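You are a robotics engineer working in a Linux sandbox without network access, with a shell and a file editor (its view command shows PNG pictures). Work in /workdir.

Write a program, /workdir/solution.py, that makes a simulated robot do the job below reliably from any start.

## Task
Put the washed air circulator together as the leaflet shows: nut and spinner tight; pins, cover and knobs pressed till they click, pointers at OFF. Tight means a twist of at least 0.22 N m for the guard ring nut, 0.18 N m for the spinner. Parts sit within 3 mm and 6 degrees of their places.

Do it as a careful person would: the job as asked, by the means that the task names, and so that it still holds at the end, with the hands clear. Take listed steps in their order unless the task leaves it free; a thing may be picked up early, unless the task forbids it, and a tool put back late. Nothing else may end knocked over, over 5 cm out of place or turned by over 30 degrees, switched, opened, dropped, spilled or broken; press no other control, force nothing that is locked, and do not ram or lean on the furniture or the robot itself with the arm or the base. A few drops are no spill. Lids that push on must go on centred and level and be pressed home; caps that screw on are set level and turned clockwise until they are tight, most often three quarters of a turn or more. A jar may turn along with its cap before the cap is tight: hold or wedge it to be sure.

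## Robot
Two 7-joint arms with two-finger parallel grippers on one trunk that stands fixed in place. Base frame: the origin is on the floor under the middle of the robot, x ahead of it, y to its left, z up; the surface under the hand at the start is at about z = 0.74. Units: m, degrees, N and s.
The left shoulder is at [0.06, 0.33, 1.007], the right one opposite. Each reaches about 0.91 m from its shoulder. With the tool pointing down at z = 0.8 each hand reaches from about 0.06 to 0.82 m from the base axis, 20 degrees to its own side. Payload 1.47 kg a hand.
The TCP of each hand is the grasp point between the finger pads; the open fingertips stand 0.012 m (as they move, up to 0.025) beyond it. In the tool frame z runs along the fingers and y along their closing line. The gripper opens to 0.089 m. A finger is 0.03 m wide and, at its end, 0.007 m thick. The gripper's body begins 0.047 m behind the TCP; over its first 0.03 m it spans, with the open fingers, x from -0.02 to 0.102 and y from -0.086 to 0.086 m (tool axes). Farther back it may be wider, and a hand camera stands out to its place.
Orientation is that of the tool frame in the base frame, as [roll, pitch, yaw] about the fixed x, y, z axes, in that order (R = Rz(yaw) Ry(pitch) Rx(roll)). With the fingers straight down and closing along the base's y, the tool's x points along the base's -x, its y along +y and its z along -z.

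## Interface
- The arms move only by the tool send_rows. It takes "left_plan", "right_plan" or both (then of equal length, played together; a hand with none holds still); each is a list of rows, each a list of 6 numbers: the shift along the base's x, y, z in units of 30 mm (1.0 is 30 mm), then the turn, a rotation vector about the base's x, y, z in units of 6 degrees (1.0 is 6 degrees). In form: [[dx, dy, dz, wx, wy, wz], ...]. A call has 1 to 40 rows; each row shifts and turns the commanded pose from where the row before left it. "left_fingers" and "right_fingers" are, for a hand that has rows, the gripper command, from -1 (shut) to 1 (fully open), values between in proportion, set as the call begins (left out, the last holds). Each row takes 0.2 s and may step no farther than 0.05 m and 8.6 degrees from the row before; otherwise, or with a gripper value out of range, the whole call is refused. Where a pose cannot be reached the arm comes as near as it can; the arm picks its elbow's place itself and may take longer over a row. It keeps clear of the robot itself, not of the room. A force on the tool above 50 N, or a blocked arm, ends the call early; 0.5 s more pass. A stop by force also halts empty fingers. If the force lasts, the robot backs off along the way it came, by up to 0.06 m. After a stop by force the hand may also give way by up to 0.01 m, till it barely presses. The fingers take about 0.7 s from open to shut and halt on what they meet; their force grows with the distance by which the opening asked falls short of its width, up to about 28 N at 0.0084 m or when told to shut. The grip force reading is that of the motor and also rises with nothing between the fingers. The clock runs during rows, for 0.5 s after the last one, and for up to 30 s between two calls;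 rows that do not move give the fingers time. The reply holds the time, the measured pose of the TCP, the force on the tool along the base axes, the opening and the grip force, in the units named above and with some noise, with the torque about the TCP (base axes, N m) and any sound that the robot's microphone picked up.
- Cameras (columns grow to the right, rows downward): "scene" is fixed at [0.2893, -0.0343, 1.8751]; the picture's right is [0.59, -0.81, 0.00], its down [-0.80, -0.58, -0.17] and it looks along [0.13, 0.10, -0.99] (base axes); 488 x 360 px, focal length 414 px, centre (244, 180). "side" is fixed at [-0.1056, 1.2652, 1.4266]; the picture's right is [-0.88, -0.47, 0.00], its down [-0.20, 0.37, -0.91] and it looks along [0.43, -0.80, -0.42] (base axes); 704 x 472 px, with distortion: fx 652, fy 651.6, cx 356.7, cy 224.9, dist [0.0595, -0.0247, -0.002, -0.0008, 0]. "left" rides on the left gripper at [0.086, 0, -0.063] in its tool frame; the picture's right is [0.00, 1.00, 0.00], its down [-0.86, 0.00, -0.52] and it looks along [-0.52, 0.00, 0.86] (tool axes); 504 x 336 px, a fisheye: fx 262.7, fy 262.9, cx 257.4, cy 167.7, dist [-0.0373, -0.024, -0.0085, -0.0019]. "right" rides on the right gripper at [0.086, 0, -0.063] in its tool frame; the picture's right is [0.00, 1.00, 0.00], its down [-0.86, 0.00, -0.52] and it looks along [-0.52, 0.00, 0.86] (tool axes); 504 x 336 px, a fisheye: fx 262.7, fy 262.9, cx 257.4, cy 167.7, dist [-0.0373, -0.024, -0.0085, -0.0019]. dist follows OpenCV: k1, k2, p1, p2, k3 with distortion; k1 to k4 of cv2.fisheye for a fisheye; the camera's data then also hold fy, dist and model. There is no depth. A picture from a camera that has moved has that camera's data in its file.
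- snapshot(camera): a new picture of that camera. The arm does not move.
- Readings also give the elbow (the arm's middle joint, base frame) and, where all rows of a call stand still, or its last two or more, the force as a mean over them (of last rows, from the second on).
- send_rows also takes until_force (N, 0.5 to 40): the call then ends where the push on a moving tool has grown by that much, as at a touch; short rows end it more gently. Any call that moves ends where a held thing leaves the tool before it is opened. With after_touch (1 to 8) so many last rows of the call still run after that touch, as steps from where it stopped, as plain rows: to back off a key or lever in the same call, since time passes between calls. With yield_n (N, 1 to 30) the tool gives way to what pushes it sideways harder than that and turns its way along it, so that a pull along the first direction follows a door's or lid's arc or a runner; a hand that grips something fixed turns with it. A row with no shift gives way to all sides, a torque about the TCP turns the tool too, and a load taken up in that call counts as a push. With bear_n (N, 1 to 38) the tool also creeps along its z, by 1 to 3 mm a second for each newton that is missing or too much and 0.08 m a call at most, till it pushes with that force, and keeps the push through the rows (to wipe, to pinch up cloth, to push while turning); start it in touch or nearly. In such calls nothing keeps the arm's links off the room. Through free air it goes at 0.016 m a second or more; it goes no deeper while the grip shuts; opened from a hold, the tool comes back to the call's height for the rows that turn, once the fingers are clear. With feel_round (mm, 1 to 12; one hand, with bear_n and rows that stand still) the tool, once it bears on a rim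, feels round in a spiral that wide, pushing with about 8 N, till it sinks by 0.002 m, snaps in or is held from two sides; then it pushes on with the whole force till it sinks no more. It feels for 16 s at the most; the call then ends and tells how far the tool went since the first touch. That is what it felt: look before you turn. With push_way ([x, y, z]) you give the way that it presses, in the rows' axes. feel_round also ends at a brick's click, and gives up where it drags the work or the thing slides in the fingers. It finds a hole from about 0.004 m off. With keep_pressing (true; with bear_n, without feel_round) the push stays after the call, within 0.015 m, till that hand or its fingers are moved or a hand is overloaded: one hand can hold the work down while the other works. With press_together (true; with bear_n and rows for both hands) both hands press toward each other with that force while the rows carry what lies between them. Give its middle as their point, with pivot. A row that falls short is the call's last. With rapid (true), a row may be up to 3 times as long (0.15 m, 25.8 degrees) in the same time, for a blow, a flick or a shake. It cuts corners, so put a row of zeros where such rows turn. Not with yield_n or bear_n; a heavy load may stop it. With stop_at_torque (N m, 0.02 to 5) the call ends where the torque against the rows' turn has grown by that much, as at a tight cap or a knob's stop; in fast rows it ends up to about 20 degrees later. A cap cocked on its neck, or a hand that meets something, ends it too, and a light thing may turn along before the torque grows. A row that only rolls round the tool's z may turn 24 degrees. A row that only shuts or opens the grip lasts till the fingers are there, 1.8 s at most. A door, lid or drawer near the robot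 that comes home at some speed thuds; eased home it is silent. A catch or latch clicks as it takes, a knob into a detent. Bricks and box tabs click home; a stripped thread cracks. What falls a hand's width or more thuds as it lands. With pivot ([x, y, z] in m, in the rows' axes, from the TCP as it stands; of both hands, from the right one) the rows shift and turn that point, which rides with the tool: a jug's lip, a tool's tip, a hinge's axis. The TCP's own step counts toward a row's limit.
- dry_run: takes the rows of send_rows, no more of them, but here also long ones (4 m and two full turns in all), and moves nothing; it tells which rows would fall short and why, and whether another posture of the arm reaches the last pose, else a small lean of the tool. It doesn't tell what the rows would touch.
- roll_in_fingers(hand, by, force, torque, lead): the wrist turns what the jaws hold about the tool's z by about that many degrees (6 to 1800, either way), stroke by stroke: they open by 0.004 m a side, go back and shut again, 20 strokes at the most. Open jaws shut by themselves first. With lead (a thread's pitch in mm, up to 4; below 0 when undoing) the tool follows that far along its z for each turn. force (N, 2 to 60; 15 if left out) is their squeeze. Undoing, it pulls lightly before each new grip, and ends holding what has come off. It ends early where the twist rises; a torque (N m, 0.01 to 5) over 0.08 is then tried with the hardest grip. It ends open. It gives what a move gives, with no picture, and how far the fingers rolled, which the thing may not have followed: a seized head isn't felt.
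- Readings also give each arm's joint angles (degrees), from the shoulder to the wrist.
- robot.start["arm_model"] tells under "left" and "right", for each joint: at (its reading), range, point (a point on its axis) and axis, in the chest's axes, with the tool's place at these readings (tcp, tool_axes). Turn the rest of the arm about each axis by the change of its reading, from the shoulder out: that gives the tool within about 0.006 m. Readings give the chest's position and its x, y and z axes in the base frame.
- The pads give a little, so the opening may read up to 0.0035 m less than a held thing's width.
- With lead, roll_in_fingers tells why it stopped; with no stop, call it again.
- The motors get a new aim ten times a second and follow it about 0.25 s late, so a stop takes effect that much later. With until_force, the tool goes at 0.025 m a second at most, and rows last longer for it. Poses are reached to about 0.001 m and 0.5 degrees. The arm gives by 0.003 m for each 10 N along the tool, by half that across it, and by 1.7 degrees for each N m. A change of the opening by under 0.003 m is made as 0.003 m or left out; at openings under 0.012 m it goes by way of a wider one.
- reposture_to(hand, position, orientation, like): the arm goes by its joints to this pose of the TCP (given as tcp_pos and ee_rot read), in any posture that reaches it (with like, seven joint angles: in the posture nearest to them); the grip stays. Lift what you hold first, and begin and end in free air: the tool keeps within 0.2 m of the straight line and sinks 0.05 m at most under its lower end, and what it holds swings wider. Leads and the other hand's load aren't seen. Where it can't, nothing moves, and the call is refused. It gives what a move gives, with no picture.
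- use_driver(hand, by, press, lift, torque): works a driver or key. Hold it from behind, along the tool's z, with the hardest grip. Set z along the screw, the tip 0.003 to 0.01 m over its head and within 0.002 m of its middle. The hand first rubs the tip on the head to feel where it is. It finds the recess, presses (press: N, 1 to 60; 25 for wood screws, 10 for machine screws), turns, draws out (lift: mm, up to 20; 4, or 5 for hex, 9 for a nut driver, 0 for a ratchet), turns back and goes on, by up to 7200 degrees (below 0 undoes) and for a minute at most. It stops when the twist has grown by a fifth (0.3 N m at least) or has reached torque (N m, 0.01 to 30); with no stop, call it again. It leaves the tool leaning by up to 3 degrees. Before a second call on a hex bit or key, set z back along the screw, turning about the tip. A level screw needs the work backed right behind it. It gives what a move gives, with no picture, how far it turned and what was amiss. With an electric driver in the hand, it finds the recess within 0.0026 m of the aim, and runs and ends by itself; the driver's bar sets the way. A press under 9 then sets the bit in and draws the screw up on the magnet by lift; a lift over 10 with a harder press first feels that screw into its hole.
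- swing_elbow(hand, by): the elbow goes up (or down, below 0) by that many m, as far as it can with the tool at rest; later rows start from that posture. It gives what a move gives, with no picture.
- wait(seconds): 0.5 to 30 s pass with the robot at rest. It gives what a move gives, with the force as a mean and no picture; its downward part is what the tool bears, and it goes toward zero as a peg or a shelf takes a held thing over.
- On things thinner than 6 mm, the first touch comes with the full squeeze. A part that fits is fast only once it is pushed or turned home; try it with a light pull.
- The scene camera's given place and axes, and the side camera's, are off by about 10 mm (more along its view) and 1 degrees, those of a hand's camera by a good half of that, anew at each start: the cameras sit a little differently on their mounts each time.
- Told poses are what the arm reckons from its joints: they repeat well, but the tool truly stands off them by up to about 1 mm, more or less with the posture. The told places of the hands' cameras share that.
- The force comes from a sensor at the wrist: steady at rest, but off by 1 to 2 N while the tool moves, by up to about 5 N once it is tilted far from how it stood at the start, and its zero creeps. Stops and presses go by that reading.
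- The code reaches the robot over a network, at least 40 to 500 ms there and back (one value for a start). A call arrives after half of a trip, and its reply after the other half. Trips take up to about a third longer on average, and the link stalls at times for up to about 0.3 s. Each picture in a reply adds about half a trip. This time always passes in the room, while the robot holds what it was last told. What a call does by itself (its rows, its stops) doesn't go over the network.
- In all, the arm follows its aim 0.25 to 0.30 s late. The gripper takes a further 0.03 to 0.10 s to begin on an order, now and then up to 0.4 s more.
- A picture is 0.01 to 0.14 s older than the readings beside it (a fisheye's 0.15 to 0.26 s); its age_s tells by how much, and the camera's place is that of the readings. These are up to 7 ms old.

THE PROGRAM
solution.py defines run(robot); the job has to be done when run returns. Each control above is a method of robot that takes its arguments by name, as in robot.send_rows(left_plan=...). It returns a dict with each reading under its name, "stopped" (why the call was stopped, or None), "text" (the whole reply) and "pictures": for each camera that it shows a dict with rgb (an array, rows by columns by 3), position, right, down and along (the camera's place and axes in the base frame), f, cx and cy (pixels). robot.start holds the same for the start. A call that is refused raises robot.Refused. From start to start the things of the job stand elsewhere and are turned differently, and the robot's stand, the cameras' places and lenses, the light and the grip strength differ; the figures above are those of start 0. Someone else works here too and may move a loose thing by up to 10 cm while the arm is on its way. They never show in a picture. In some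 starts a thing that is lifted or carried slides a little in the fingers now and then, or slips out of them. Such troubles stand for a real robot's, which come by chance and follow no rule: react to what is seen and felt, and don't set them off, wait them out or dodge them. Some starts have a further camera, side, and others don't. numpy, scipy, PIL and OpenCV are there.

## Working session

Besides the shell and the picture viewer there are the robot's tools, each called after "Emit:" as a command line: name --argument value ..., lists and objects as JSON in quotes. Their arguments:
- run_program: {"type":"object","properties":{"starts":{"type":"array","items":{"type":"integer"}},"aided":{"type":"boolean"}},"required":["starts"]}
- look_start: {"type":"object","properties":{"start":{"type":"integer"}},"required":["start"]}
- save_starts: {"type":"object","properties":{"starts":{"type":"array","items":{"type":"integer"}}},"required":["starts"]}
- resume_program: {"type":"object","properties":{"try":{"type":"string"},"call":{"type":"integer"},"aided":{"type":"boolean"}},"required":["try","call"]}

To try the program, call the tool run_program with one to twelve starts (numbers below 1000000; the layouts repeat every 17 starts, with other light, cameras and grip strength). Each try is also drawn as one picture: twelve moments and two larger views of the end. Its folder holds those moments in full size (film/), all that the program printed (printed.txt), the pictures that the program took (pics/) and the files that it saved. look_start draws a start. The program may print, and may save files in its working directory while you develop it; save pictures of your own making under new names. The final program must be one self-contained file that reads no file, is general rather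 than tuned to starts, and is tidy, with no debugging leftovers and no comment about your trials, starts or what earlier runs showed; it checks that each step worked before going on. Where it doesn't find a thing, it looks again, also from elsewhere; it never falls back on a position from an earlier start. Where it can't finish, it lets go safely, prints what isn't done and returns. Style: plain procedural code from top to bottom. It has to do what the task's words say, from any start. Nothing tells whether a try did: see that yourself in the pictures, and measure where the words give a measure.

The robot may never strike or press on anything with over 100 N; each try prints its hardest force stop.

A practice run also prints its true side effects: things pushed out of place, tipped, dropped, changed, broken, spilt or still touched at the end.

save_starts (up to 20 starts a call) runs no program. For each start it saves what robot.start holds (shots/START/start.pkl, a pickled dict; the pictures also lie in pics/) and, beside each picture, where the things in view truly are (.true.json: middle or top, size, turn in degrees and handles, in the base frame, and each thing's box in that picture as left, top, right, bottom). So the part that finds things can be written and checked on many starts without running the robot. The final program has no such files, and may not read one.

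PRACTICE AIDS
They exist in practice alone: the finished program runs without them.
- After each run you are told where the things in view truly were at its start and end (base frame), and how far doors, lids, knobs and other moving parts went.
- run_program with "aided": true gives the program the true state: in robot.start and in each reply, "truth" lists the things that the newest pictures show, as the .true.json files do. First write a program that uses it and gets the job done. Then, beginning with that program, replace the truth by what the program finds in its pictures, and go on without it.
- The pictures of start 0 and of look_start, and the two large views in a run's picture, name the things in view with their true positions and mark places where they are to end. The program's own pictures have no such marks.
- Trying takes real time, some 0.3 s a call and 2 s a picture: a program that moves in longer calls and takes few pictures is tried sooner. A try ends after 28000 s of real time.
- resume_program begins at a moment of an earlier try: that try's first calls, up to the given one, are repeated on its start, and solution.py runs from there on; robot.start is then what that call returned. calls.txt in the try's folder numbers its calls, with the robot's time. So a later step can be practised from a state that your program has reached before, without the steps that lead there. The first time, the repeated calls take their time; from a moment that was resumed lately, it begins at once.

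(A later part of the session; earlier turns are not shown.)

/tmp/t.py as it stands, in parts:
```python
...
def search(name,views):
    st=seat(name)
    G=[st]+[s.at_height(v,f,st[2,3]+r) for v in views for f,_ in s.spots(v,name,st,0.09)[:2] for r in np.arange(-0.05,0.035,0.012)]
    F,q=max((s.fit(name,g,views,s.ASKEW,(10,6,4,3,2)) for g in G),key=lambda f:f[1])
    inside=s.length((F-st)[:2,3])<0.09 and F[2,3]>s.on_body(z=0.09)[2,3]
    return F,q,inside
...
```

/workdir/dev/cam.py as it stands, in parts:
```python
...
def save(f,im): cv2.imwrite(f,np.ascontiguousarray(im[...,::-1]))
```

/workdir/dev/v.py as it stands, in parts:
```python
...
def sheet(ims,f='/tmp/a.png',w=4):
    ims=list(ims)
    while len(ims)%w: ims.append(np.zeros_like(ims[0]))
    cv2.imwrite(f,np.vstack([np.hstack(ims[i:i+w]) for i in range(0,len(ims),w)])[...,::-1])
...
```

Emit:
run_program --starts '[700,701,702,703,704,705,706,707,708,709,710,711]' --aided false

```text
start 700: the program ran to its end; ended at 1795 s after 1100 calls; force stops 0; side effects: none; picture: runs/063_start700/film.png
truly, at the start (base frame, m): fan body middle [0.692, 0.145, 0.82], turned -90.0 degrees; rear guard middle [0.727, 0.487, 0.764], turned -90.0 degrees; fan impeller middle [0.619, 0.341, 0.757], turned -90.0 degrees; front guard middle [0.729, -0.198, 0.771], turned -90.0 degrees; guard ring nut middle [0.792, -0.025, 0.751], turned -90.0 degrees; spinner middle [0.707, -0.054, 0.753], turned 100.0 degrees; centre cover middle [0.652, -0.066, 0.753], turned 173.0 degrees; locking pin middle [0.544, -0.159, 0.751], turned 75.0 degrees; locking pin middle [0.566, -0.205, 0.76], turned -90.0 degrees; locking pin middle [0.546, -0.285, 0.751], turned 92.0 degrees; control knob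 middle [0.611, 0.002, 0.752], turned -59.0 degrees; control knob middle [0.549, -0.106, 0.752], turned -122.0 degrees; guard tray middle [0.686, -0.14, 0.75], turned -90.0 degrees
truly, at the end (base frame, m): fan body middle [0.692, 0.144, 0.82], turned -91.0 degrees; rear guard middle [0.722, 0.143, 0.86], turned -92.0 degrees; fan impeller middle [0.72, 0.143, 0.877], turned -105.0 degrees; front guard middle [0.708, 0.144, 0.903], turned -92.0 degrees; guard ring nut middle [0.717, 0.144, 0.85], turned -94.0 degrees; spinner middle [0.717, 0.144, 0.899], turned 111.0 degrees; centre cover middle [0.717, 0.144, 0.932], turned -165.0 degrees; locking pin middle [0.769, 0.227, 0.885], turned 111.0 degrees; locking pin middle [0.62, 0.147, 0.886], turned -62.0 degrees; locking pin middle [0.764, 0.057, 0.885], turned -95.0 degrees; control knob middle [0.612, 0.19, 0.775], turned -90.0 degrees; control knob middle [0.611, 0.1, 0.775], turned -90.0 degrees; blade tray middle [0.69, 0.425, 0.746], turned -90.0 degrees
truly, parts that move: socket bar switch turns from -6 (shut) to 6 (open) degrees: -6 at the start, -6 to -6 on the way, -6 at the end
Setback: the right arm was stopped on its way: stopped (right hand): the held thing left the tool; the commanded pose is now the measured one
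The air circulator is put together.

start 701: the program ran to its end; ended at 1678 s after 1114 calls; force stops 0; side effects: none; picture: runs/063_start701/film.png
truly, at the start (base frame, m): fan body middle [0.595, 0.09, 0.82], turned -90.0 degrees; rear guard middle [0.627, 0.437, 0.764], turned -90.0 degrees; fan impeller middle [0.519, 0.291, 0.757], turned -90.0 degrees; front guard middle [0.633, -0.253, 0.771], turned -90.0 degrees; guard ring nut middle [0.695, -0.08, 0.751], turned -90.0 degrees; spinner middle [0.536, -0.113, 0.753], turned -105.0 degrees; centre cover middle [0.54, -0.047, 0.754], turned -122.0 degrees; locking pin middle [0.504, -0.191, 0.751], turned -34.0 degrees; locking pin middle [0.498, -0.245, 0.751], turned -47.0 degrees; locking pin middle [0.526, -0.366, 0.752], turned -103.0 degrees; control knob middle [0.455, -0.05, 0.752], turned 57.0 degrees; control knob middle [0.453, -0.132, 0.752], turned -99.0 degrees; guard tray middle [0.59, -0.195, 0.75], turned -90.0 degrees
truly, at the end (base frame, m): fan body middle [0.594, 0.093, 0.82], turned -96.0 degrees; rear guard middle [0.623, 0.089, 0.86], turned -95.0 degrees; fan impeller middle [0.619, 0.093, 0.877], turned 9.0 degrees; front guard middle [0.61, 0.09, 0.903], turned -95.0 degrees; guard ring nut middle [0.619, 0.09, 0.85], turned -117.0 degrees; spinner middle [0.619, 0.09, 0.899], turned -119.0 degrees; centre cover middle [0.619, 0.09, 0.932], turned -44.0 degrees; locking pin middle [0.66, 0.001, 0.886], turned 11.0 degrees; locking pin middle [0.522, 0.099, 0.885], turned -26.0 degrees; locking pin middle [0.676, 0.17, 0.886], turned 93.0 degrees; control knob middle [0.51, 0.056, 0.775], turned -96.0 degrees; control knob middle [0.519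, 0.146, 0.775], turned -95.0 degrees; blade tray middle [0.59, 0.375, 0.746], turned -90.0 degrees
truly, parts that move: socket bar switch turns from -6 (shut) to 6 (open) degrees: -6 at the start, -6 to -6 on the way, -6 at the end
The air circulator is put together.

start 702: the program ran to its end; ended at 1784 s after 1153 calls; force stops 0; side effects: none; picture: runs/063_start702/film.png
truly, at the start (base frame, m): fan body middle [0.645, 0.14, 0.82], turned -90.0 degrees; rear guard middle [0.677, 0.487, 0.764], turned -90.0 degrees; fan impeller middle [0.569, 0.341, 0.757], turned -90.0 degrees; front guard middle [0.683, -0.203, 0.771], turned -90.0 degrees; guard ring nut middle [0.745, -0.03, 0.751], turned -90.0 degrees; spinner middle [0.67, -0.03, 0.753], turned -90.0 degrees; centre cover middle [0.586, -0.007, 0.753], turned -89.0 degrees; locking pin middle [0.558, -0.159, 0.751], turned 116.0 degrees; locking pin middle [0.523, -0.238, 0.751], turned 130.0 degrees; locking pin middle [0.554, -0.293, 0.751], turned 15.0 degrees; control knob middle [0.527, -0.03, 0.752], turned -90.0 degrees; control knob middle [0.548, -0.115, 0.752], turned 25.0 degrees; guard tray middle [0.64, -0.145, 0.75], turned -90.0 degrees
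truly, at the end (base frame, m): fan body middle [0.645, 0.139, 0.82], turned -91.0 degrees; rear guard middle [0.675, 0.138, 0.86], turned -91.0 degrees; fan impeller middle [0.674, 0.139, 0.877], turned -76.0 degrees; front guard middle [0.661, 0.139, 0.903], turned -91.0 degrees; guard ring nut middle [0.67, 0.138, 0.85], turned -80.0 degrees; spinner middle [0.67, 0.138, 0.899], turned -111.0 degrees; centre cover middle [0.67, 0.139, 0.932], turned -15.0 degrees; locking pin middle [0.573, 0.14, 0.885], turned 68.0 degrees; locking pin middle [0.721, 0.222, 0.885], turned 99.0 degrees; locking pin middle [0.719, 0.053, 0.885], turned -13.0 degrees; control knob middle [0.566, 0.185, 0.775], turned -91.0 degrees; control knob middle [0.565, 0.095, 0.775], turned -92.0 degrees; blade tray middle [0.64, 0.425, 0.746], turned -90.0 degrees
truly, parts that move: socket bar switch turns from -6 (shut) to 6 (open) degrees: -6 at the start, -6 to -6 on the way, -6 at the end
The air circulator is put together.

start 703: the program ran to its end; ended at 1795 s after 1169 calls; force stops 0; side effects: none; picture: runs/063_start703/film.png
truly, at the start (base frame, m): fan body middle [0.635, 0.153, 0.82], turned -91.0 degrees; rear guard middle [0.677, 0.487, 0.764], turned -90.0 degrees; fan impeller middle [0.569, 0.341, 0.757], turned -90.0 degrees; front guard middle [0.669, -0.19, 0.771], turned -91.0 degrees; guard ring nut middle [0.733, -0.018, 0.751], turned -91.0 degrees; spinner middle [0.674, -0.005, 0.753], turned -18.0 degrees; centre cover middle [0.59, -0.039, 0.753], turned 37.0 degrees; locking pin middle [0.539, -0.133, 0.751], turned 144.0 degrees; locking pin middle [0.547, -0.202, 0.751], turned 105.0 degrees; locking pin middle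 [0.531, -0.331, 0.747], turned -6.0 degrees; control knob middle [0.514, 0.0, 0.752], turned -108.0 degrees; control knob middle [0.514, -0.081, 0.752], turned -91.0 degrees; guard tray middle [0.627, -0.132, 0.75], turned -91.0 degrees
truly, at the end (base frame, m): fan body middle [0.635, 0.154, 0.82], turned -90.0 degrees; rear guard middle [0.664, 0.155, 0.86], turned -90.0 degrees; fan impeller middle [0.657, 0.152, 0.877], turned 121.0 degrees; front guard middle [0.65, 0.155, 0.903], turned -90.0 degrees; guard ring nut middle [0.66, 0.154, 0.85], turned -75.0 degrees; spinner middle [0.66, 0.154, 0.899], turned 22.0 degrees; centre cover middle [0.659, 0.155, 0.932], turned 37.0 degrees; locking pin middle [0.709, 0.239, 0.885], turned 174.0 degrees; locking pin middle [0.562, 0.156, 0.886], turned 116.0 degrees; locking pin middle [0.708, 0.07, 0.886], turned -44.0 degrees; control knob middle [0.555, 0.199, 0.775], turned -90.0 degrees; control knob middle [0.554, 0.109, 0.775], turned -89.0 degrees; blade tray middle [0.64, 0.425, 0.746], turned -90.0 degrees
truly, parts that move: socket bar switch turns from -6 (shut) to 6 (open) degrees: -6 at the start, -6 to -6 on the way, -6 at the end
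The air circulator is put together.

start 704: the program ran to its end; ended at 1971 s after 1141 calls; force stops 0; side effects: none; picture: runs/063_start704/film.png
truly, at the start (base frame, m): fan body middle [0.588, 0.091, 0.82], turned -90.0 degrees; rear guard middle [0.627, 0.437, 0.764], turned -90.0 degrees; fan impeller middle [0.519, 0.291, 0.757], turned -90.0 degrees; front guard middle [0.624, -0.252, 0.771], turned -90.0 degrees; guard ring nut middle [0.687, -0.079, 0.751], turned -90.0 degrees; spinner middle [0.612, -0.079, 0.753], turned -90.0 degrees; centre cover middle [0.523, -0.098, 0.753], turned -103.0 degrees; locking pin middle [0.442, -0.223, 0.751], turned 81.0 degrees; locking pin middle [0.444, -0.268, 0.751], turned 106.0 degrees; locking pin middle [0.49, -0.294, 0.751], turned 9.0 degrees; control knob middle [0.459, -0.061, 0.752], turned -163.0 degrees; control knob middle [0.469, -0.143, 0.752], turned -90.0 degrees; guard tray middle [0.581, -0.193, 0.75], turned -90.0 degrees; blade tray middle [0.59, 0.375, 0.746], turned -90.0 degrees
truly, at the end (base frame, m): fan body middle [0.589, 0.093, 0.82], turned -92.0 degrees; rear guard middle [0.617, 0.092, 0.86], turned -92.0 degrees; fan impeller middle [0.617, 0.092, 0.877], turned -87.0 degrees; front guard middle [0.604, 0.093, 0.903], turned -92.0 degrees; guard ring nut middle [0.614, 0.092, 0.85], turned -110.0 degrees; spinner middle [0.614, 0.092, 0.899], turned -66.0 degrees; centre cover middle [0.613, 0.093, 0.932], turned -106.0 degrees; locking pin middle [0.66, 0.006, 0.886], turned 38.0 degrees; locking pin middle [0.665, 0.176, 0.885], turned -11.0 degrees; locking pin middle [0.515, 0.095, 0.885], turned 28.0 degrees; control knob middle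 [0.508, 0.05, 0.775], turned -92.0 degrees; control knob middle [0.51, 0.14, 0.775], turned -92.0 degrees; blade tray middle [0.59, 0.375, 0.746], turned -90.0 degrees
truly, parts that move: socket bar switch turns from -6 (shut) to 6 (open) degrees: -6 at the start, -6 to -6 on the way, -6 at the end
Setback: the right arm was stopped on its way: stopped in row 2 (right hand): the held thing left the tool; the commanded pose is now the measured one
The air circulator is put together.

start 705: the program ran to its end; ended at 2055 s after 1199 calls; force stops 0; side effects: none; picture: runs/063_start705/film.png
truly, at the start (base frame, m): fan body middle [0.445, 0.14, 0.82], turned -90.0 degrees; rear guard middle [0.477, 0.487, 0.764], turned -90.0 degrees; fan impeller middle [0.369, 0.341, 0.757], turned -90.0 degrees; front guard middle [0.483, -0.203, 0.771], turned -90.0 degrees; guard ring nut middle [0.545, -0.03, 0.751], turned -90.0 degrees; spinner middle [0.431, -0.058, 0.753], turned 79.0 degrees; centre cover middle [0.378, -0.01, 0.753], turned -91.0 degrees; locking pin middle [0.291, -0.131, 0.754], turned -2.0 degrees; locking pin middle [0.346, -0.206, 0.751], turned -115.0 degrees; locking pin middle [0.326, -0.286, 0.751], turned 6.0 degrees; control knob middle [0.297, 0.056, 0.748], turned 74.0 degrees; control knob middle [0.327, -0.095, 0.752], turned -90.0 degrees; guard tray middle [0.44, -0.145, 0.75], turned -90.0 degrees; fan leaflet middle [0.705, -0.01, 0.873], turned -90.0 degrees; blade tray middle [0.44, 0.425, 0.746], turned -90.0 degrees
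truly, at the end (base frame, m): fan body middle [0.444, 0.141, 0.82], turned -90.0 degrees; rear guard middle [0.473, 0.14, 0.86], turned -90.0 degrees; fan impeller middle [0.473, 0.141, 0.877], turned -90.0 degrees; front guard middle [0.46, 0.14, 0.903], turned -90.0 degrees; spinner middle [0.469, 0.141, 0.899], turned 45.0 degrees; centre cover middle [0.469, 0.14, 0.932], turned 27.0 degrees; locking pin middle [0.519, 0.055, 0.885], turned -145.0 degrees; locking pin middle [0.518, 0.225, 0.886], turned -133.0 degrees; locking pin middle [0.371, 0.139, 0.886], turned 93.0 degrees; control knob middle [0.364, 0.096, 0.775], turned -90.0 degrees; control knob middle [0.364, 0.186, 0.775], turned -91.0 degrees; blade tray middle [0.44, 0.425, 0.746], turned -90.0 degrees; guard tray middle [0.441, -0.145, 0.75], turned -90.0 degrees
truly, parts that move: socket bar switch turns from -6 (shut) to 6 (open) degrees: -6 at the start, -6 to -6 on the way, -6 at the end
The air circulator is put together.

start 706: the program ran to its end; ended at 2214 s after 1130 calls; force stops 0; side effects: none; picture: runs/063_start706/film.png
truly, at the start (base frame, m): fan body middle [0.695, 0.09, 0.82], turned -90.0 degrees; rear guard middle [0.727, 0.437, 0.764], turned -90.0 degrees; fan impeller middle [0.619, 0.291, 0.757], turned -90.0 degrees; front guard middle [0.733, -0.253, 0.771], turned -90.0 degrees; guard ring nut middle [0.795, -0.08, 0.751], turned -90.0 degrees; spinner middle [0.72, -0.08, 0.753], turned -90.0 degrees; centre cover middle [0.652, -0.116, 0.753], turned -135.0 degrees; locking pin middle [0.57, -0.215, 0.76], turned -90.0 degrees; locking pin middle [0.552, -0.247, 0.751], turned 42.0 degrees; locking pin middle [0.528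, -0.361, 0.747], turned -139.0 degrees; control knob middle [0.577, -0.08, 0.752], turned -90.0 degrees; control knob middle [0.577, -0.145, 0.752], turned -90.0 degrees
truly, at the end (base frame, m): fan body middle [0.694, 0.091, 0.82], turned -90.0 degrees; rear guard middle [0.724, 0.092, 0.86], turned -90.0 degrees; fan impeller middle [0.723, 0.091, 0.877], turned -103.0 degrees; front guard middle [0.71, 0.092, 0.903], turned -90.0 degrees; guard ring nut middle [0.719, 0.091, 0.85], turned -95.0 degrees; spinner middle [0.719, 0.091, 0.899], turned -78.0 degrees; centre cover middle [0.719, 0.092, 0.932], turned -118.0 degrees; locking pin middle [0.622, 0.092, 0.886], turned -89.0 degrees; locking pin middle [0.769, 0.176, 0.887], turned 87.0 degrees; locking pin middle [0.768, 0.007, 0.885], turned -94.0 degrees; control knob middle [0.615, 0.046, 0.775], turned -90.0 degrees; control knob middle [0.614, 0.136, 0.775], turned -91.0 degrees; blade tray middle [0.69, 0.375, 0.746], turned -90.0 degrees
truly, parts that move: socket bar switch turns from -6 (shut) to 6 (open) degrees: -6 at the start, -6 to -6 on the way, -6 at the end
Setback: the knob is not where it was
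The air circulator is put together.

start 707: the program ran to its end; ended at 1791 s after 1209 calls; force stops 0; side effects: none; picture: runs/063_start707/film.png
truly, at the start (base frame, m): fan body middle [0.545, 0.14, 0.82], turned -90.0 degrees; rear guard middle [0.577, 0.487, 0.764], turned -90.0 degrees; fan impeller middle [0.469, 0.341, 0.757], turned -90.0 degrees; front guard middle [0.583, -0.203, 0.771], turned -90.0 degrees; guard ring nut middle [0.645, -0.03, 0.751], turned -90.0 degrees; spinner middle [0.586, -0.073, 0.753], turned -111.0 degrees; centre cover middle [0.518, -0.054, 0.753], turned 60.0 degrees; locking pin middle [0.437, -0.173, 0.751], turned -125.0 degrees; locking pin middle [0.451, -0.206, 0.751], turned -22.0 degrees; locking pin middle [0.387, -0.328, 0.747], turned -3.0 degrees; control knob middle [0.427, -0.03, 0.752], turned -90.0 degrees; control knob middle [0.439, -0.116, 0.752], turned -148.0 degrees; guard tray middle [0.54, -0.145, 0.75], turned -90.0 degrees; blade tray middle [0.54, 0.425, 0.746], turned -90.0 degrees
truly, at the end (base frame, m): fan body middle [0.545, 0.139, 0.82], turned -90.0 degrees; rear guard middle [0.574, 0.139, 0.86], turned -90.0 degrees; fan impeller middle [0.572, 0.139, 0.877], turned -105.0 degrees; front guard middle [0.56, 0.139, 0.903], turned -90.0 degrees; guard ring nut middle [0.57, 0.139, 0.85], turned -78.0 degrees; spinner middle [0.57, 0.139, 0.899], turned -86.0 degrees; centre cover middle [0.569, 0.139, 0.932], turned 162.0 degrees; locking pin middle [0.619, 0.224, 0.886], turned 38.0 degrees; locking pin middle [0.472, 0.138, 0.886], turned 144.0 degrees; locking pin middle [0.619, 0.054, 0.885], turned -53.0 degrees; control knob middle [0.464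, 0.094, 0.775], turned -90.0 degrees; control knob middle [0.465, 0.184, 0.775], turned -90.0 degrees; blade tray middle [0.54, 0.425, 0.746], turned -90.0 degrees; guard tray middle [0.54, -0.144, 0.75], turned -90.0 degrees
truly, parts that move: socket bar switch turns from -6 (shut) to 6 (open) degrees: -6 at the start, -6 to -6 on the way, -6 at the end
Setback: the fingers met something beside the pin
The air circulator is put together.

start 708: the program ran to its end; ended at 1658 s after 1158 calls; force stops 0; side effects: none; picture: runs/063_start708/film.png
truly, at the start (base frame, m): fan body middle [0.645, 0.09, 0.82], turned -90.0 degrees; rear guard middle [0.677, 0.437, 0.764], turned -90.0 degrees; fan impeller middle [0.569, 0.291, 0.757], turned -90.0 degrees; front guard middle [0.683, -0.253, 0.771], turned -90.0 degrees; guard ring nut middle [0.745, -0.08, 0.751], turned -90.0 degrees; spinner middle [0.67, -0.08, 0.753], turned -90.0 degrees; centre cover middle [0.6, -0.102, 0.753], turned -3.0 degrees; locking pin middle [0.551, -0.195, 0.751], turned -159.0 degrees; locking pin middle [0.555, -0.29, 0.751], turned 100.0 degrees; locking pin middle [0.508, -0.326, 0.751], turned -152.0 degrees; control knob middle [0.527, -0.08, 0.752], turned -90.0 degrees; control knob middle [0.533, -0.154, 0.752], turned -36.0 degrees; guard tray middle [0.64, -0.195, 0.75], turned -90.0 degrees
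truly, at the end (base frame, m): fan body middle [0.645, 0.09, 0.82], turned -90.0 degrees; rear guard middle [0.674, 0.089, 0.86], turned -90.0 degrees; fan impeller middle [0.673, 0.089, 0.877], turned -105.0 degrees; front guard middle [0.661, 0.09, 0.903], turned -90.0 degrees; spinner middle [0.67, 0.09, 0.899], turned -81.0 degrees; centre cover middle [0.67, 0.09, 0.932], turned 24.0 degrees; locking pin middle [0.719, 0.005, 0.886], turned -1.0 degrees; locking pin middle [0.572, 0.089, 0.886], turned 130.0 degrees; locking pin middle [0.719, 0.174, 0.886], turned 69.0 degrees; control knob middle [0.565, 0.135, 0.775], turned -91.0 degrees; control knob middle [0.565, 0.045, 0.775], turned -90.0 degrees; blade tray middle [0.64, 0.375, 0.746], turned -90.0 degrees
truly, parts that move: socket bar switch turns from -6 (shut) to 6 (open) degrees: -6 at the start, -6 to -6 on the way, -6 at the end
Setback: the left arm was stopped on its way: stopped in row 6 (left hand): the held thing left the tool; the commanded pose is now the measured one
Setback: the rear guard is not where it was
The air circulator is put together.

start 709: the program ran to its end; ended at 1932 s after 1043 calls; force stops 0; side effects: none; picture: runs/063_start709/film.png
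truly, at the start (base frame, m): fan body middle [0.645, 0.09, 0.82], turned -90.0 degrees; rear guard middle [0.677, 0.437, 0.764], turned -90.0 degrees; fan impeller middle [0.569, 0.291, 0.757], turned -90.0 degrees; front guard middle [0.683, -0.253, 0.771], turned -90.0 degrees; guard ring nut middle [0.745, -0.08, 0.751], turned -90.0 degrees; spinner middle [0.67, -0.08, 0.753], turned -90.0 degrees; centre cover middle [0.598, -0.08, 0.753], turned -90.0 degrees; locking pin middle [0.52, -0.215, 0.76], turned -90.0 degrees; locking pin middle [0.5, -0.255, 0.751], turned 77.0 degrees; locking pin middle [0.516, -0.374, 0.747], turned 165.0 degrees; control knob middle [0.527, -0.08, 0.752], turned -90.0 degrees; control knob middle [0.527, -0.145, 0.752], turned -90.0 degrees; guard tray middle [0.64, -0.195, 0.75], turned -90.0 degrees
truly, at the end (base frame, m): fan body middle [0.644, 0.09, 0.82], turned -90.0 degrees; rear guard middle [0.673, 0.09, 0.86], turned -90.0 degrees; fan impeller middle [0.672, 0.089, 0.877], turned -105.0 degrees; front guard middle [0.66, 0.09, 0.903], turned -90.0 degrees; guard ring nut middle [0.669, 0.09, 0.85], turned -94.0 degrees; spinner middle [0.669, 0.09, 0.899], turned -81.0 degrees; centre cover middle [0.669, 0.09, 0.932], turned -76.0 degrees; locking pin middle [0.571, 0.09, 0.886], turned -45.0 degrees; locking pin middle [0.718, 0.174, 0.886], turned 172.0 degrees; locking pin middle [0.718, 0.005, 0.886], turned 5.0 degrees; control knob middle [0.564, 0.045, 0.775], turned -90.0 degrees; control knob middle [0.564, 0.135, 0.775], turned -90.0 degrees; blade tray middle [0.64, 0.375, 0.746], turned -90.0 degrees
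truly, parts that move: socket bar switch turns from -6 (shut) to 6 (open) degrees: -6 at the start, -6 to -6 on the way, -6 at the end
The air circulator is put together.

start 710: the program ran to its end; ended at 1699 s after 1037 calls; force stops 1, the hardest at 50 N; side effects: none; picture: runs/063_start710/film.png
truly, at the start (base frame, m): fan body middle [0.645, 0.14, 0.82], turned -90.0 degrees; rear guard middle [0.677, 0.487, 0.764], turned -90.0 degrees; fan impeller middle [0.569, 0.341, 0.757], turned -90.0 degrees; front guard middle [0.683, -0.203, 0.771], turned -90.0 degrees; guard ring nut middle [0.745, -0.03, 0.751], turned -90.0 degrees; spinner middle [0.491, 0.101, 0.749], turned 114.0 degrees; centre cover middle [0.598, -0.03, 0.753], turned -90.0 degrees; locking pin middle [0.52, -0.165, 0.76], turned -90.0 degrees; locking pin middle [0.545, -0.205, 0.751], turned -174.0 degrees; locking pin middle [0.548, -0.269, 0.751], turned 165.0 degrees; control knob middle [0.546, -0.055, 0.752], turned -4.0 degrees; control knob middle [0.527, -0.095, 0.752], turned -90.0 degrees; guard tray middle [0.64, -0.145, 0.75], turned -90.0 degrees
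truly, at the end (base frame, m): fan body middle [0.642, 0.141, 0.82], turned -90.0 degrees; rear guard middle [0.671, 0.14, 0.86], turned -90.0 degrees; fan impeller middle [0.67, 0.141, 0.877], turned -90.0 degrees; front guard middle [0.658, 0.141, 0.903], turned -90.0 degrees; guard ring nut middle [0.667, 0.141, 0.85], turned -78.0 degrees; spinner middle [0.667, 0.141, 0.899], turned 105.0 degrees; centre cover middle [0.667, 0.141, 0.932], turned -75.0 degrees; locking pin middle [0.569, 0.141, 0.885], turned -30.0 degrees; locking pin middle [0.716, 0.225, 0.886], turned -162.0 degrees; locking pin middle [0.715, 0.055, 0.886], turned 72.0 degrees; control knob middle [0.562, 0.096, 0.775], turned -90.0 degrees; control knob middle [0.529, -0.095, 0.752], turned -88.0 degrees; blade tray middle [0.64, 0.425, 0.746], turned -90.0 degrees
truly, parts that move: socket bar switch turns from -6 (shut) to 6 (open) degrees: -6 at the start, -6 to -6 on the way, -6 at the end
Setback: the left hand was stopped: stopped in row 2 (left hand): the force on the tool passed its limit at 50 N (the readings are from after the stop); the commanded pose is now the measured one
The air circulator is put together.

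start 711: the program ran to its end; ended at 2202 s after 1177 calls; force stops 0; side effects: none; picture: runs/063_start711/film.png
truly, at the start (base frame, m): fan body middle [0.695, 0.09, 0.82], turned -90.0 degrees; rear guard middle [0.727, 0.437, 0.764], turned -90.0 degrees; fan impeller middle [0.619, 0.291, 0.757], turned -90.0 degrees; front guard middle [0.733, -0.253, 0.771], turned -90.0 degrees; guard ring nut middle [0.795, -0.08, 0.751], turned -90.0 degrees; spinner middle [0.736, -0.092, 0.753], turned -4.0 degrees; centre cover middle [0.645, -0.057, 0.753], turned 52.0 degrees; locking pin middle [0.608, -0.222, 0.751], turned -41.0 degrees; locking pin middle [0.604, -0.259, 0.751], turned -62.0 degrees; locking pin middle [0.585, -0.293, 0.751], turned 112.0 degrees; control knob middle [0.549, -0.008, 0.748], turned -15.0 degrees; control knob middle [0.601, -0.163, 0.752], turned 35.0 degrees; guard tray middle [0.69, -0.195, 0.75], turned -90.0 degrees
truly, at the end (base frame, m): fan body middle [0.696, 0.091, 0.82], turned -90.0 degrees; rear guard middle [0.724, 0.091, 0.86], turned -90.0 degrees; fan impeller middle [0.724, 0.091, 0.877], turned -104.0 degrees; front guard middle [0.711, 0.091, 0.903], turned -90.0 degrees; guard ring nut middle [0.721, 0.092, 0.85], turned -92.0 degrees; spinner middle [0.721, 0.092, 0.899], turned 10.0 degrees; centre cover middle [0.72, 0.091, 0.932], turned 124.0 degrees; locking pin middle [0.769, 0.006, 0.886], turned 36.0 degrees; locking pin middle [0.622, 0.091, 0.886], turned 38.0 degrees; locking pin middle [0.769, 0.176, 0.886], turned 85.0 degrees; control knob middle [0.615, 0.136, 0.775], turned -89.0 degrees; control knob middle [0.616, 0.046, 0.775], turned -89.0 degrees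; blade tray middle [0.69, 0.375, 0.746], turned -90.0 degrees
truly, parts that move: socket bar switch turns from -6 (shut) to 6 (open) degrees: -6 at the start, -6 to -6 on the way, -6 at the end
The air circulator is put together.
```

```bash
cd /workdir/runs/063_start710; sed -n 60,200p calls.txt | awk '{printf "%s:%s:%s ",$1,int($2),substr($4,1,2)}'; echo; python - <<'E'
import glob,re
from PIL import Image,ImageDraw
fs=sorted(glob.glob('pics/*.png'),key=lambda f:int(re.search(r'(\d+)_',f).group(1)))
fs=[f for f in fs if 75<=int(re.search(r'(\d+)_',f).group(1))<=260][:20]
W,H=302,202;C=5
im=Image.new('RGB',(W*C,H*((len(fs)+C-1)//C)))
for i,f in enumerate(fs):
    p=Image.open(f).convert('RGB').resize((W,H));ImageDraw.Draw(p).text((2,2),f[5:-4],fill=(255,255,0));im.paste(p,(i%C*W,i//C*H))
im.save('/tmp/sheet.png')
E
```

```text
60:94:re 61:95:se 62:96:sn 63:103:re 64:104:se 65:104:sn 66:107:re 67:109:se 68:109:sn 69:117:re 70:118:se 71:121:re 72:122:se 73:122:sn 74:127:re 75:128:se 76:128:sn 77:130:se 78:132:se 79:133:re 80:136:se 81:136:sn 82:138:se 83:139:se 84:141:se 85:142:se 86:143:se 87:144:se 88:145:se 89:146:se 90:148:se 91:148:sn 92:150:se 93:152:se 94:154:re 95:157:se 96:157:sn 97:159:se 98:160:se 99:161:se 100:162:se 101:163:se 102:164:se 103:165:sn 104:166:se 105:167:se 106:169:se 107:170:se 108:171:se 109:172:se 110:174:se 111:175:se 112:176:se 113:177:se 114:178:se 115:179:se 116:180:se 117:182:se 118:182:sn 119:183:se 120:184:se 121:185:se 122:187:se 123:188:se 124:189:se 125:190:se 126:192:se 127:194:se 128:197:re 129:199:se 130:201:se 131:202:se 132:203:se 133:205:se 134:207:se 135:209:re 136:210:se 137:211:se 138:212:sn 139:214:re 140:216:se 141:218:re 142:219:re 143:221:se 144:221:sn 145:223:re 146:225:se 147:225:sn 148:234:re 149:235:se 150:235:sn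 151:240:re 152:241:se 153:241:sn 154:243:se 155:246:re 156:247:se 157:247:sn 158:249:se 159:251:se 160:252:se 161:253:se 162:254:se 163:255:se 164:256:se 165:258:se 166:259:se 167:259:sn 168:261:se 169:263:se 170:266:re 171:267:se 172:267:sn 173:269:se 174:270:se 175:271:se 176:272:se 177:273:se 178:274:se 179:275:se 180:277:se 181:278:se 182:279:se 183:279:sn 184:280:se 185:281:se 186:283:se 187:284:se 188:285:se 189:286:se 190:287:se 191:288:se 192:289:se 193:291:se 194:292:se 195:294:se 196:295:se 197:297:re 198:299:re 199:300:se 200:301:se 
```

View /tmp/sheet.png

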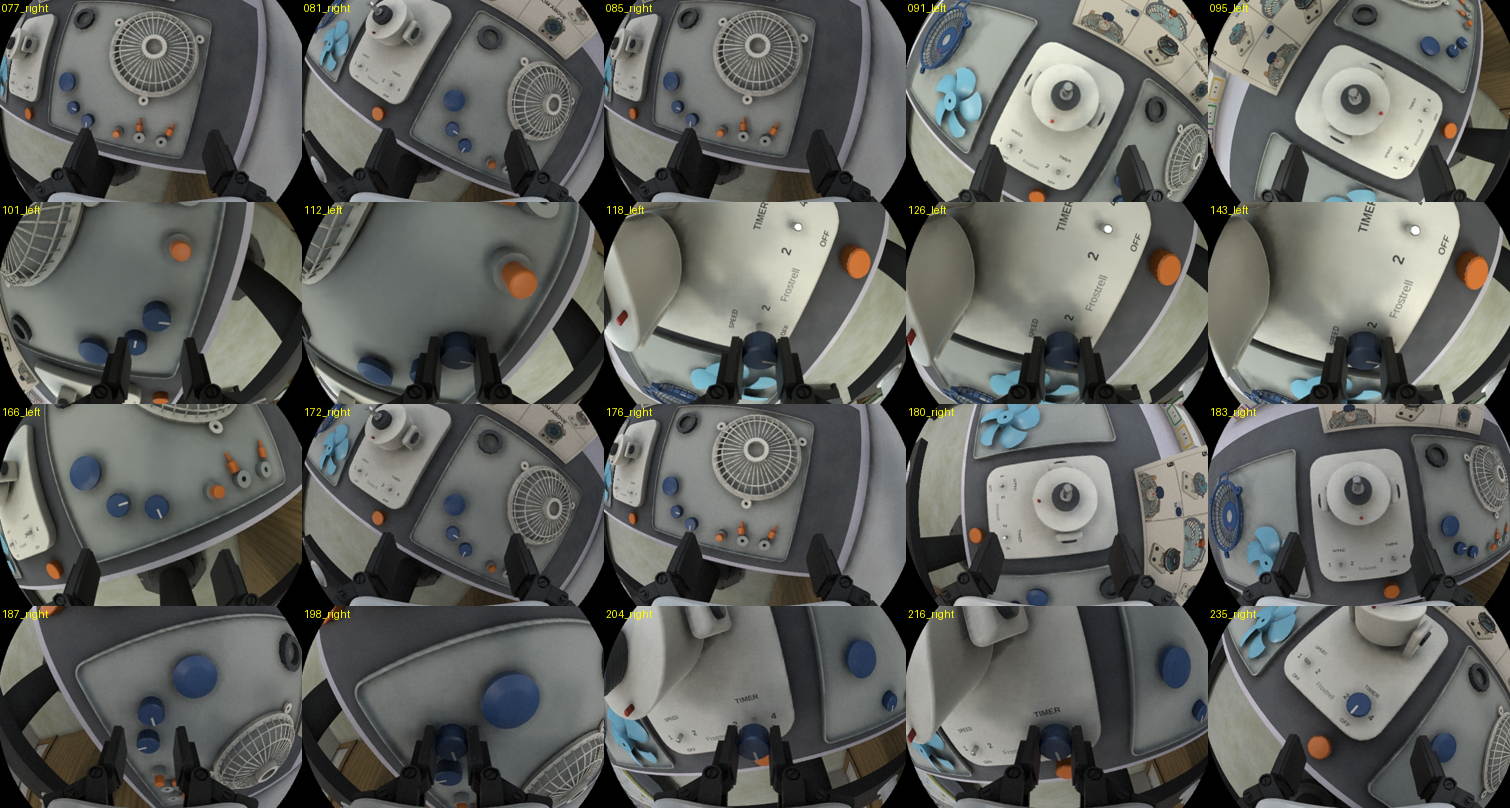

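```bash
cd /workdir && wc -l src/*.py && cat src/k_job.py
```

```text
  112 src/a_base.py
  113 src/b_arm.py
   63 src/c_room.py
  154 src/d_move.py
   70 src/e_see.py
  131 src/f_fit.py
   57 src/g_find.py
  171 src/h_survey.py
  317 src/i_handle.py
   60 src/i_search.py
  160 src/j_pins.py
   54 src/j_turn.py
  208 src/k_job.py
 1670 total
# ---------------------------------------------------------------- the steps of the leaflet

def bring(name, seats, depth, slack):
    """Takes a part from where it was last seen to one of its seats, given in the body's frame. Returns the hand and the seat."""
    _, hand, grip, seat = choose(name, upright_grips(kind(name)), where['body'] @ seats)
    if not hand:
        raise Setback(f'there is no way to take the {kind(name)}')
    seat = inverse(where['body']) @ seat
    locate(hand)
    pick(hand, name, grip)
    seat = where['body'] @ seat
    trips[name] = where[name], seat
    insert(hand, seat, depth, slack)
    return hand, seat


def install(name, seats, depth, slack=0.002):
    hand, seat = bring(name, seats, depth, slack)
    fixed.add(name)
    let_go(hand, seat)


def set_knob(name):
    """Puts a knob on its stem and, if it points at OFF, pushes it home while the fingers still keep it from turning."""
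    hand, seat = bring(name, upright(*STEMS[int(name[-1]) - 1], 0.028)[None], 0.010, 0.002)
    fixed.add(name)
    frame, share = read_pointer(load(hand), snap(hand))
    if share > 0.5 and abs(heading((inverse(seat) @ frame)[:3, 0])) < 3:
        bear_down(hand, raised(tool(hand), -0.005), 36, 0.003)
    let_go(hand, seat)


def fit_knob(name):
    find(name)
    if name not in fixed:
        set_knob(name)
    for _ in range(4):
        view = look(link['hand'], apply(where[name], 0.017 * UP), 0.16, 0, 40)
        frame, share = read_pointer(where[name], view)
        askew = abs(heading((inverse(where['body']) @ frame)[:3, 0])) * (share >= 0.5)
        if link['clicked']:
            if askew < 6:
                return
        elif max(share, fit('knob', where[name], [view])[1]) < 0.35:
            forget(name)
            raise Setback('the knob is not on its stem')
        elif askew < 3:
            press(name)
        else:
            where[name] = frame
            set_knob(name)
    raise Setback('the knob does not point at OFF')


def fit_rear_guard(name):
    find(name)
    if name not in fixed:
        install(name, upright(z=0.100)[None], 0.018)
    frame, share = fit(name, where[name], two_views(link['hand'], 0.12), FLAT)
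    if share < 0.4:
        raise Setback('the rear guard is not seen on its place')
    where[name] = frame


def fit_nut(name):
    if name not in turns:
        find(name)
        install(name, all_round(upright(z=0.110)), 0.008)
        turns[name] = 0
    tighten(name, 0.0013, 0.109, 0.22)
    where[name] = on_body(z=0.103)


def fit_impeller(name):
    find(name)
    if name not in fixed:
        if link['setbacks'] and upside_down(name):
            return fit_turned_over(name, upright(z=0.124), 0.037)
        install(name, all_round(upright(z=0.124)), 0.037)


def fit_spinner(name):
    if name not in turns:
        find(name)
        install(name, all_round(upright(z=0.157)), 0.004, 0.0015)
        turns[name] = 0
    tighten(name, 0.0012, 0.155, 0.18)
    where[name] = on_body(z=0.150)


def fit_front_guard(name):
    seat = inverse(where['body']) @ raised(where['rear guard'], 0.036)
    lugs = [(x, y, 0) for x, y in LUGS]
    find(name)
    if name not in fixed:
        install(name, seat[None], 0.005)
    for allowed in (0.0022, 0.0026, 0.003):
        frame, share = refit(name, where[name], two_views(link['hand'], 0.14), (8, 5, 3, 2))
        if share < 0.4:
            raise Setback('the front guard is not seen on its place')
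        where[name] = frame
        if length(apply(frame, lugs) - apply(where['body'] @ seat, lugs)).max() < allowed:
            return
        install(name, seat[None], 0.005)
    raise Setback('the lugs of the guards do not meet')


def work_in(hand, name):
    """Works a pin that is in the front guard's lug on into the rear guard's, moving the loose front guard round about."""
    seat = raised(load(hand), (where['rear guard'] - load(hand))[2, 3] + 0.037)
    for shift in PROBES:
        probe(hand, shift @ seat, 10)
        if (load(hand) - seat)[2, 3] < 0.002:
            bear_down(hand, raised(tool(hand), -0.01), 20, 0.003)
            fixed.add(name)
            return let_go(hand)
    raise Setback('the pin does not go into the rear guard')


def fit_pin(name):
    find(name)
    if name not in fixed:
        next_pin(name)
        study_pins(name)
        if not stands(where[name]):
            stand_up(name)
            study_pins(name)
        if not stands(where[name]):
            raise Setback('the pin does not stand in its socket')
        seat = inverse(where['body']) @ where['front guard'] @ upright(*LUGS[PINS.index(name)], 0.006)
        work_in(bring(name, all_round(seat), 0.003, 0.0015)[0], name)
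    if not link['clicked']:
        press(name)


def fit_cover(name):
    find(name)
    if name not in fixed:
        install(name, all_round(inverse(where['body']) @ raised(where['front guard'], 0.048)), 0.006, 0.004)
    if not link['clicked']:
        press(name)


# ---------------------------------------------------------------- the job

def recover():
    """Frees the hand at work after a setback."""
    hand = link['hand']
    if 'blocked' in str(link['reply'].pop('stopped', None)):
        reposture(hand, *free[hand])
    if wall_gaps(hand, reading(hand, 'joint angles')).min() < -0.01:
        note(link['robot'].swing_elbow(hand=hand, by=0.1))
    aim.update({either: tool(either) for either in HANDS})
    if holds(hand):
        return put_back(hand)
    if hand in held:
        lost = upright(*load(hand)[:2, 3], TABLE)
        name = held.pop(hand)[0]
        forget(name)
        where[name] = lost
    if room(hand, aim[hand]) < 0.02:
        fingers(hand, min(reading(hand, 'opening') + 0.006, WIDE))
        lift(hand, 0.03)


def set_down():
    """Lowers a part that is still held onto whatever lies below it, and lets go."""
    hand = link['hand']
    if holds(hand):
        glide(hand, raised(aim[hand], TABLE - load(hand)[2, 3]), step=0.005, until_force=4)
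        let_go(hand)


def persist(step, *arguments, tries=12):
    """Does a step, and after a setback frees the hand and does it again. Tells whether it worked."""
    for attempt in range(tries):
        link['setbacks'] = attempt
        try:
            if attempt:
                recover()
            step(*arguments)
            return True
        except (Setback, link['robot'].Refused) as trouble:
            print(f'Setback: {trouble}')
    return False


def run(robot):
    link.update(robot=robot, hand='left')
    note(robot.start)
    fixed.add('body')
    for hand in HANDS:
        aim[hand], mount[hand] = tool(hand), np.zeros(6)
    persist(leave_wall, tries=1)
    ready = persist(find_body, tries=1) and all(persist(calibrate, hand) and persist(take_stock, hand) for hand in HANDS)
    steps = {'knob 1': fit_knob, 'knob 2': fit_knob, 'rear guard': fit_rear_guard, 'nut': fit_nut, 'impeller': fit_impeller,
             'spinner': fit_spinner, 'front guard': fit_front_guard, **dict.fromkeys(PINS, fit_pin), 'cover': fit_cover}
    for name in list(steps):
        link['clicked'] = False
        if not (ready and persist(steps[name], name)):
            break
        del steps[name]
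    if steps and ready:
        persist(recover, tries=2)
        persist(set_down, tries=1)
    for hand in HANDS if ready else ():
        persist(park, hand, tries=2)
    print('Not done: ' + ', '.join(steps) if steps else 'The air circulator is put together.')
```

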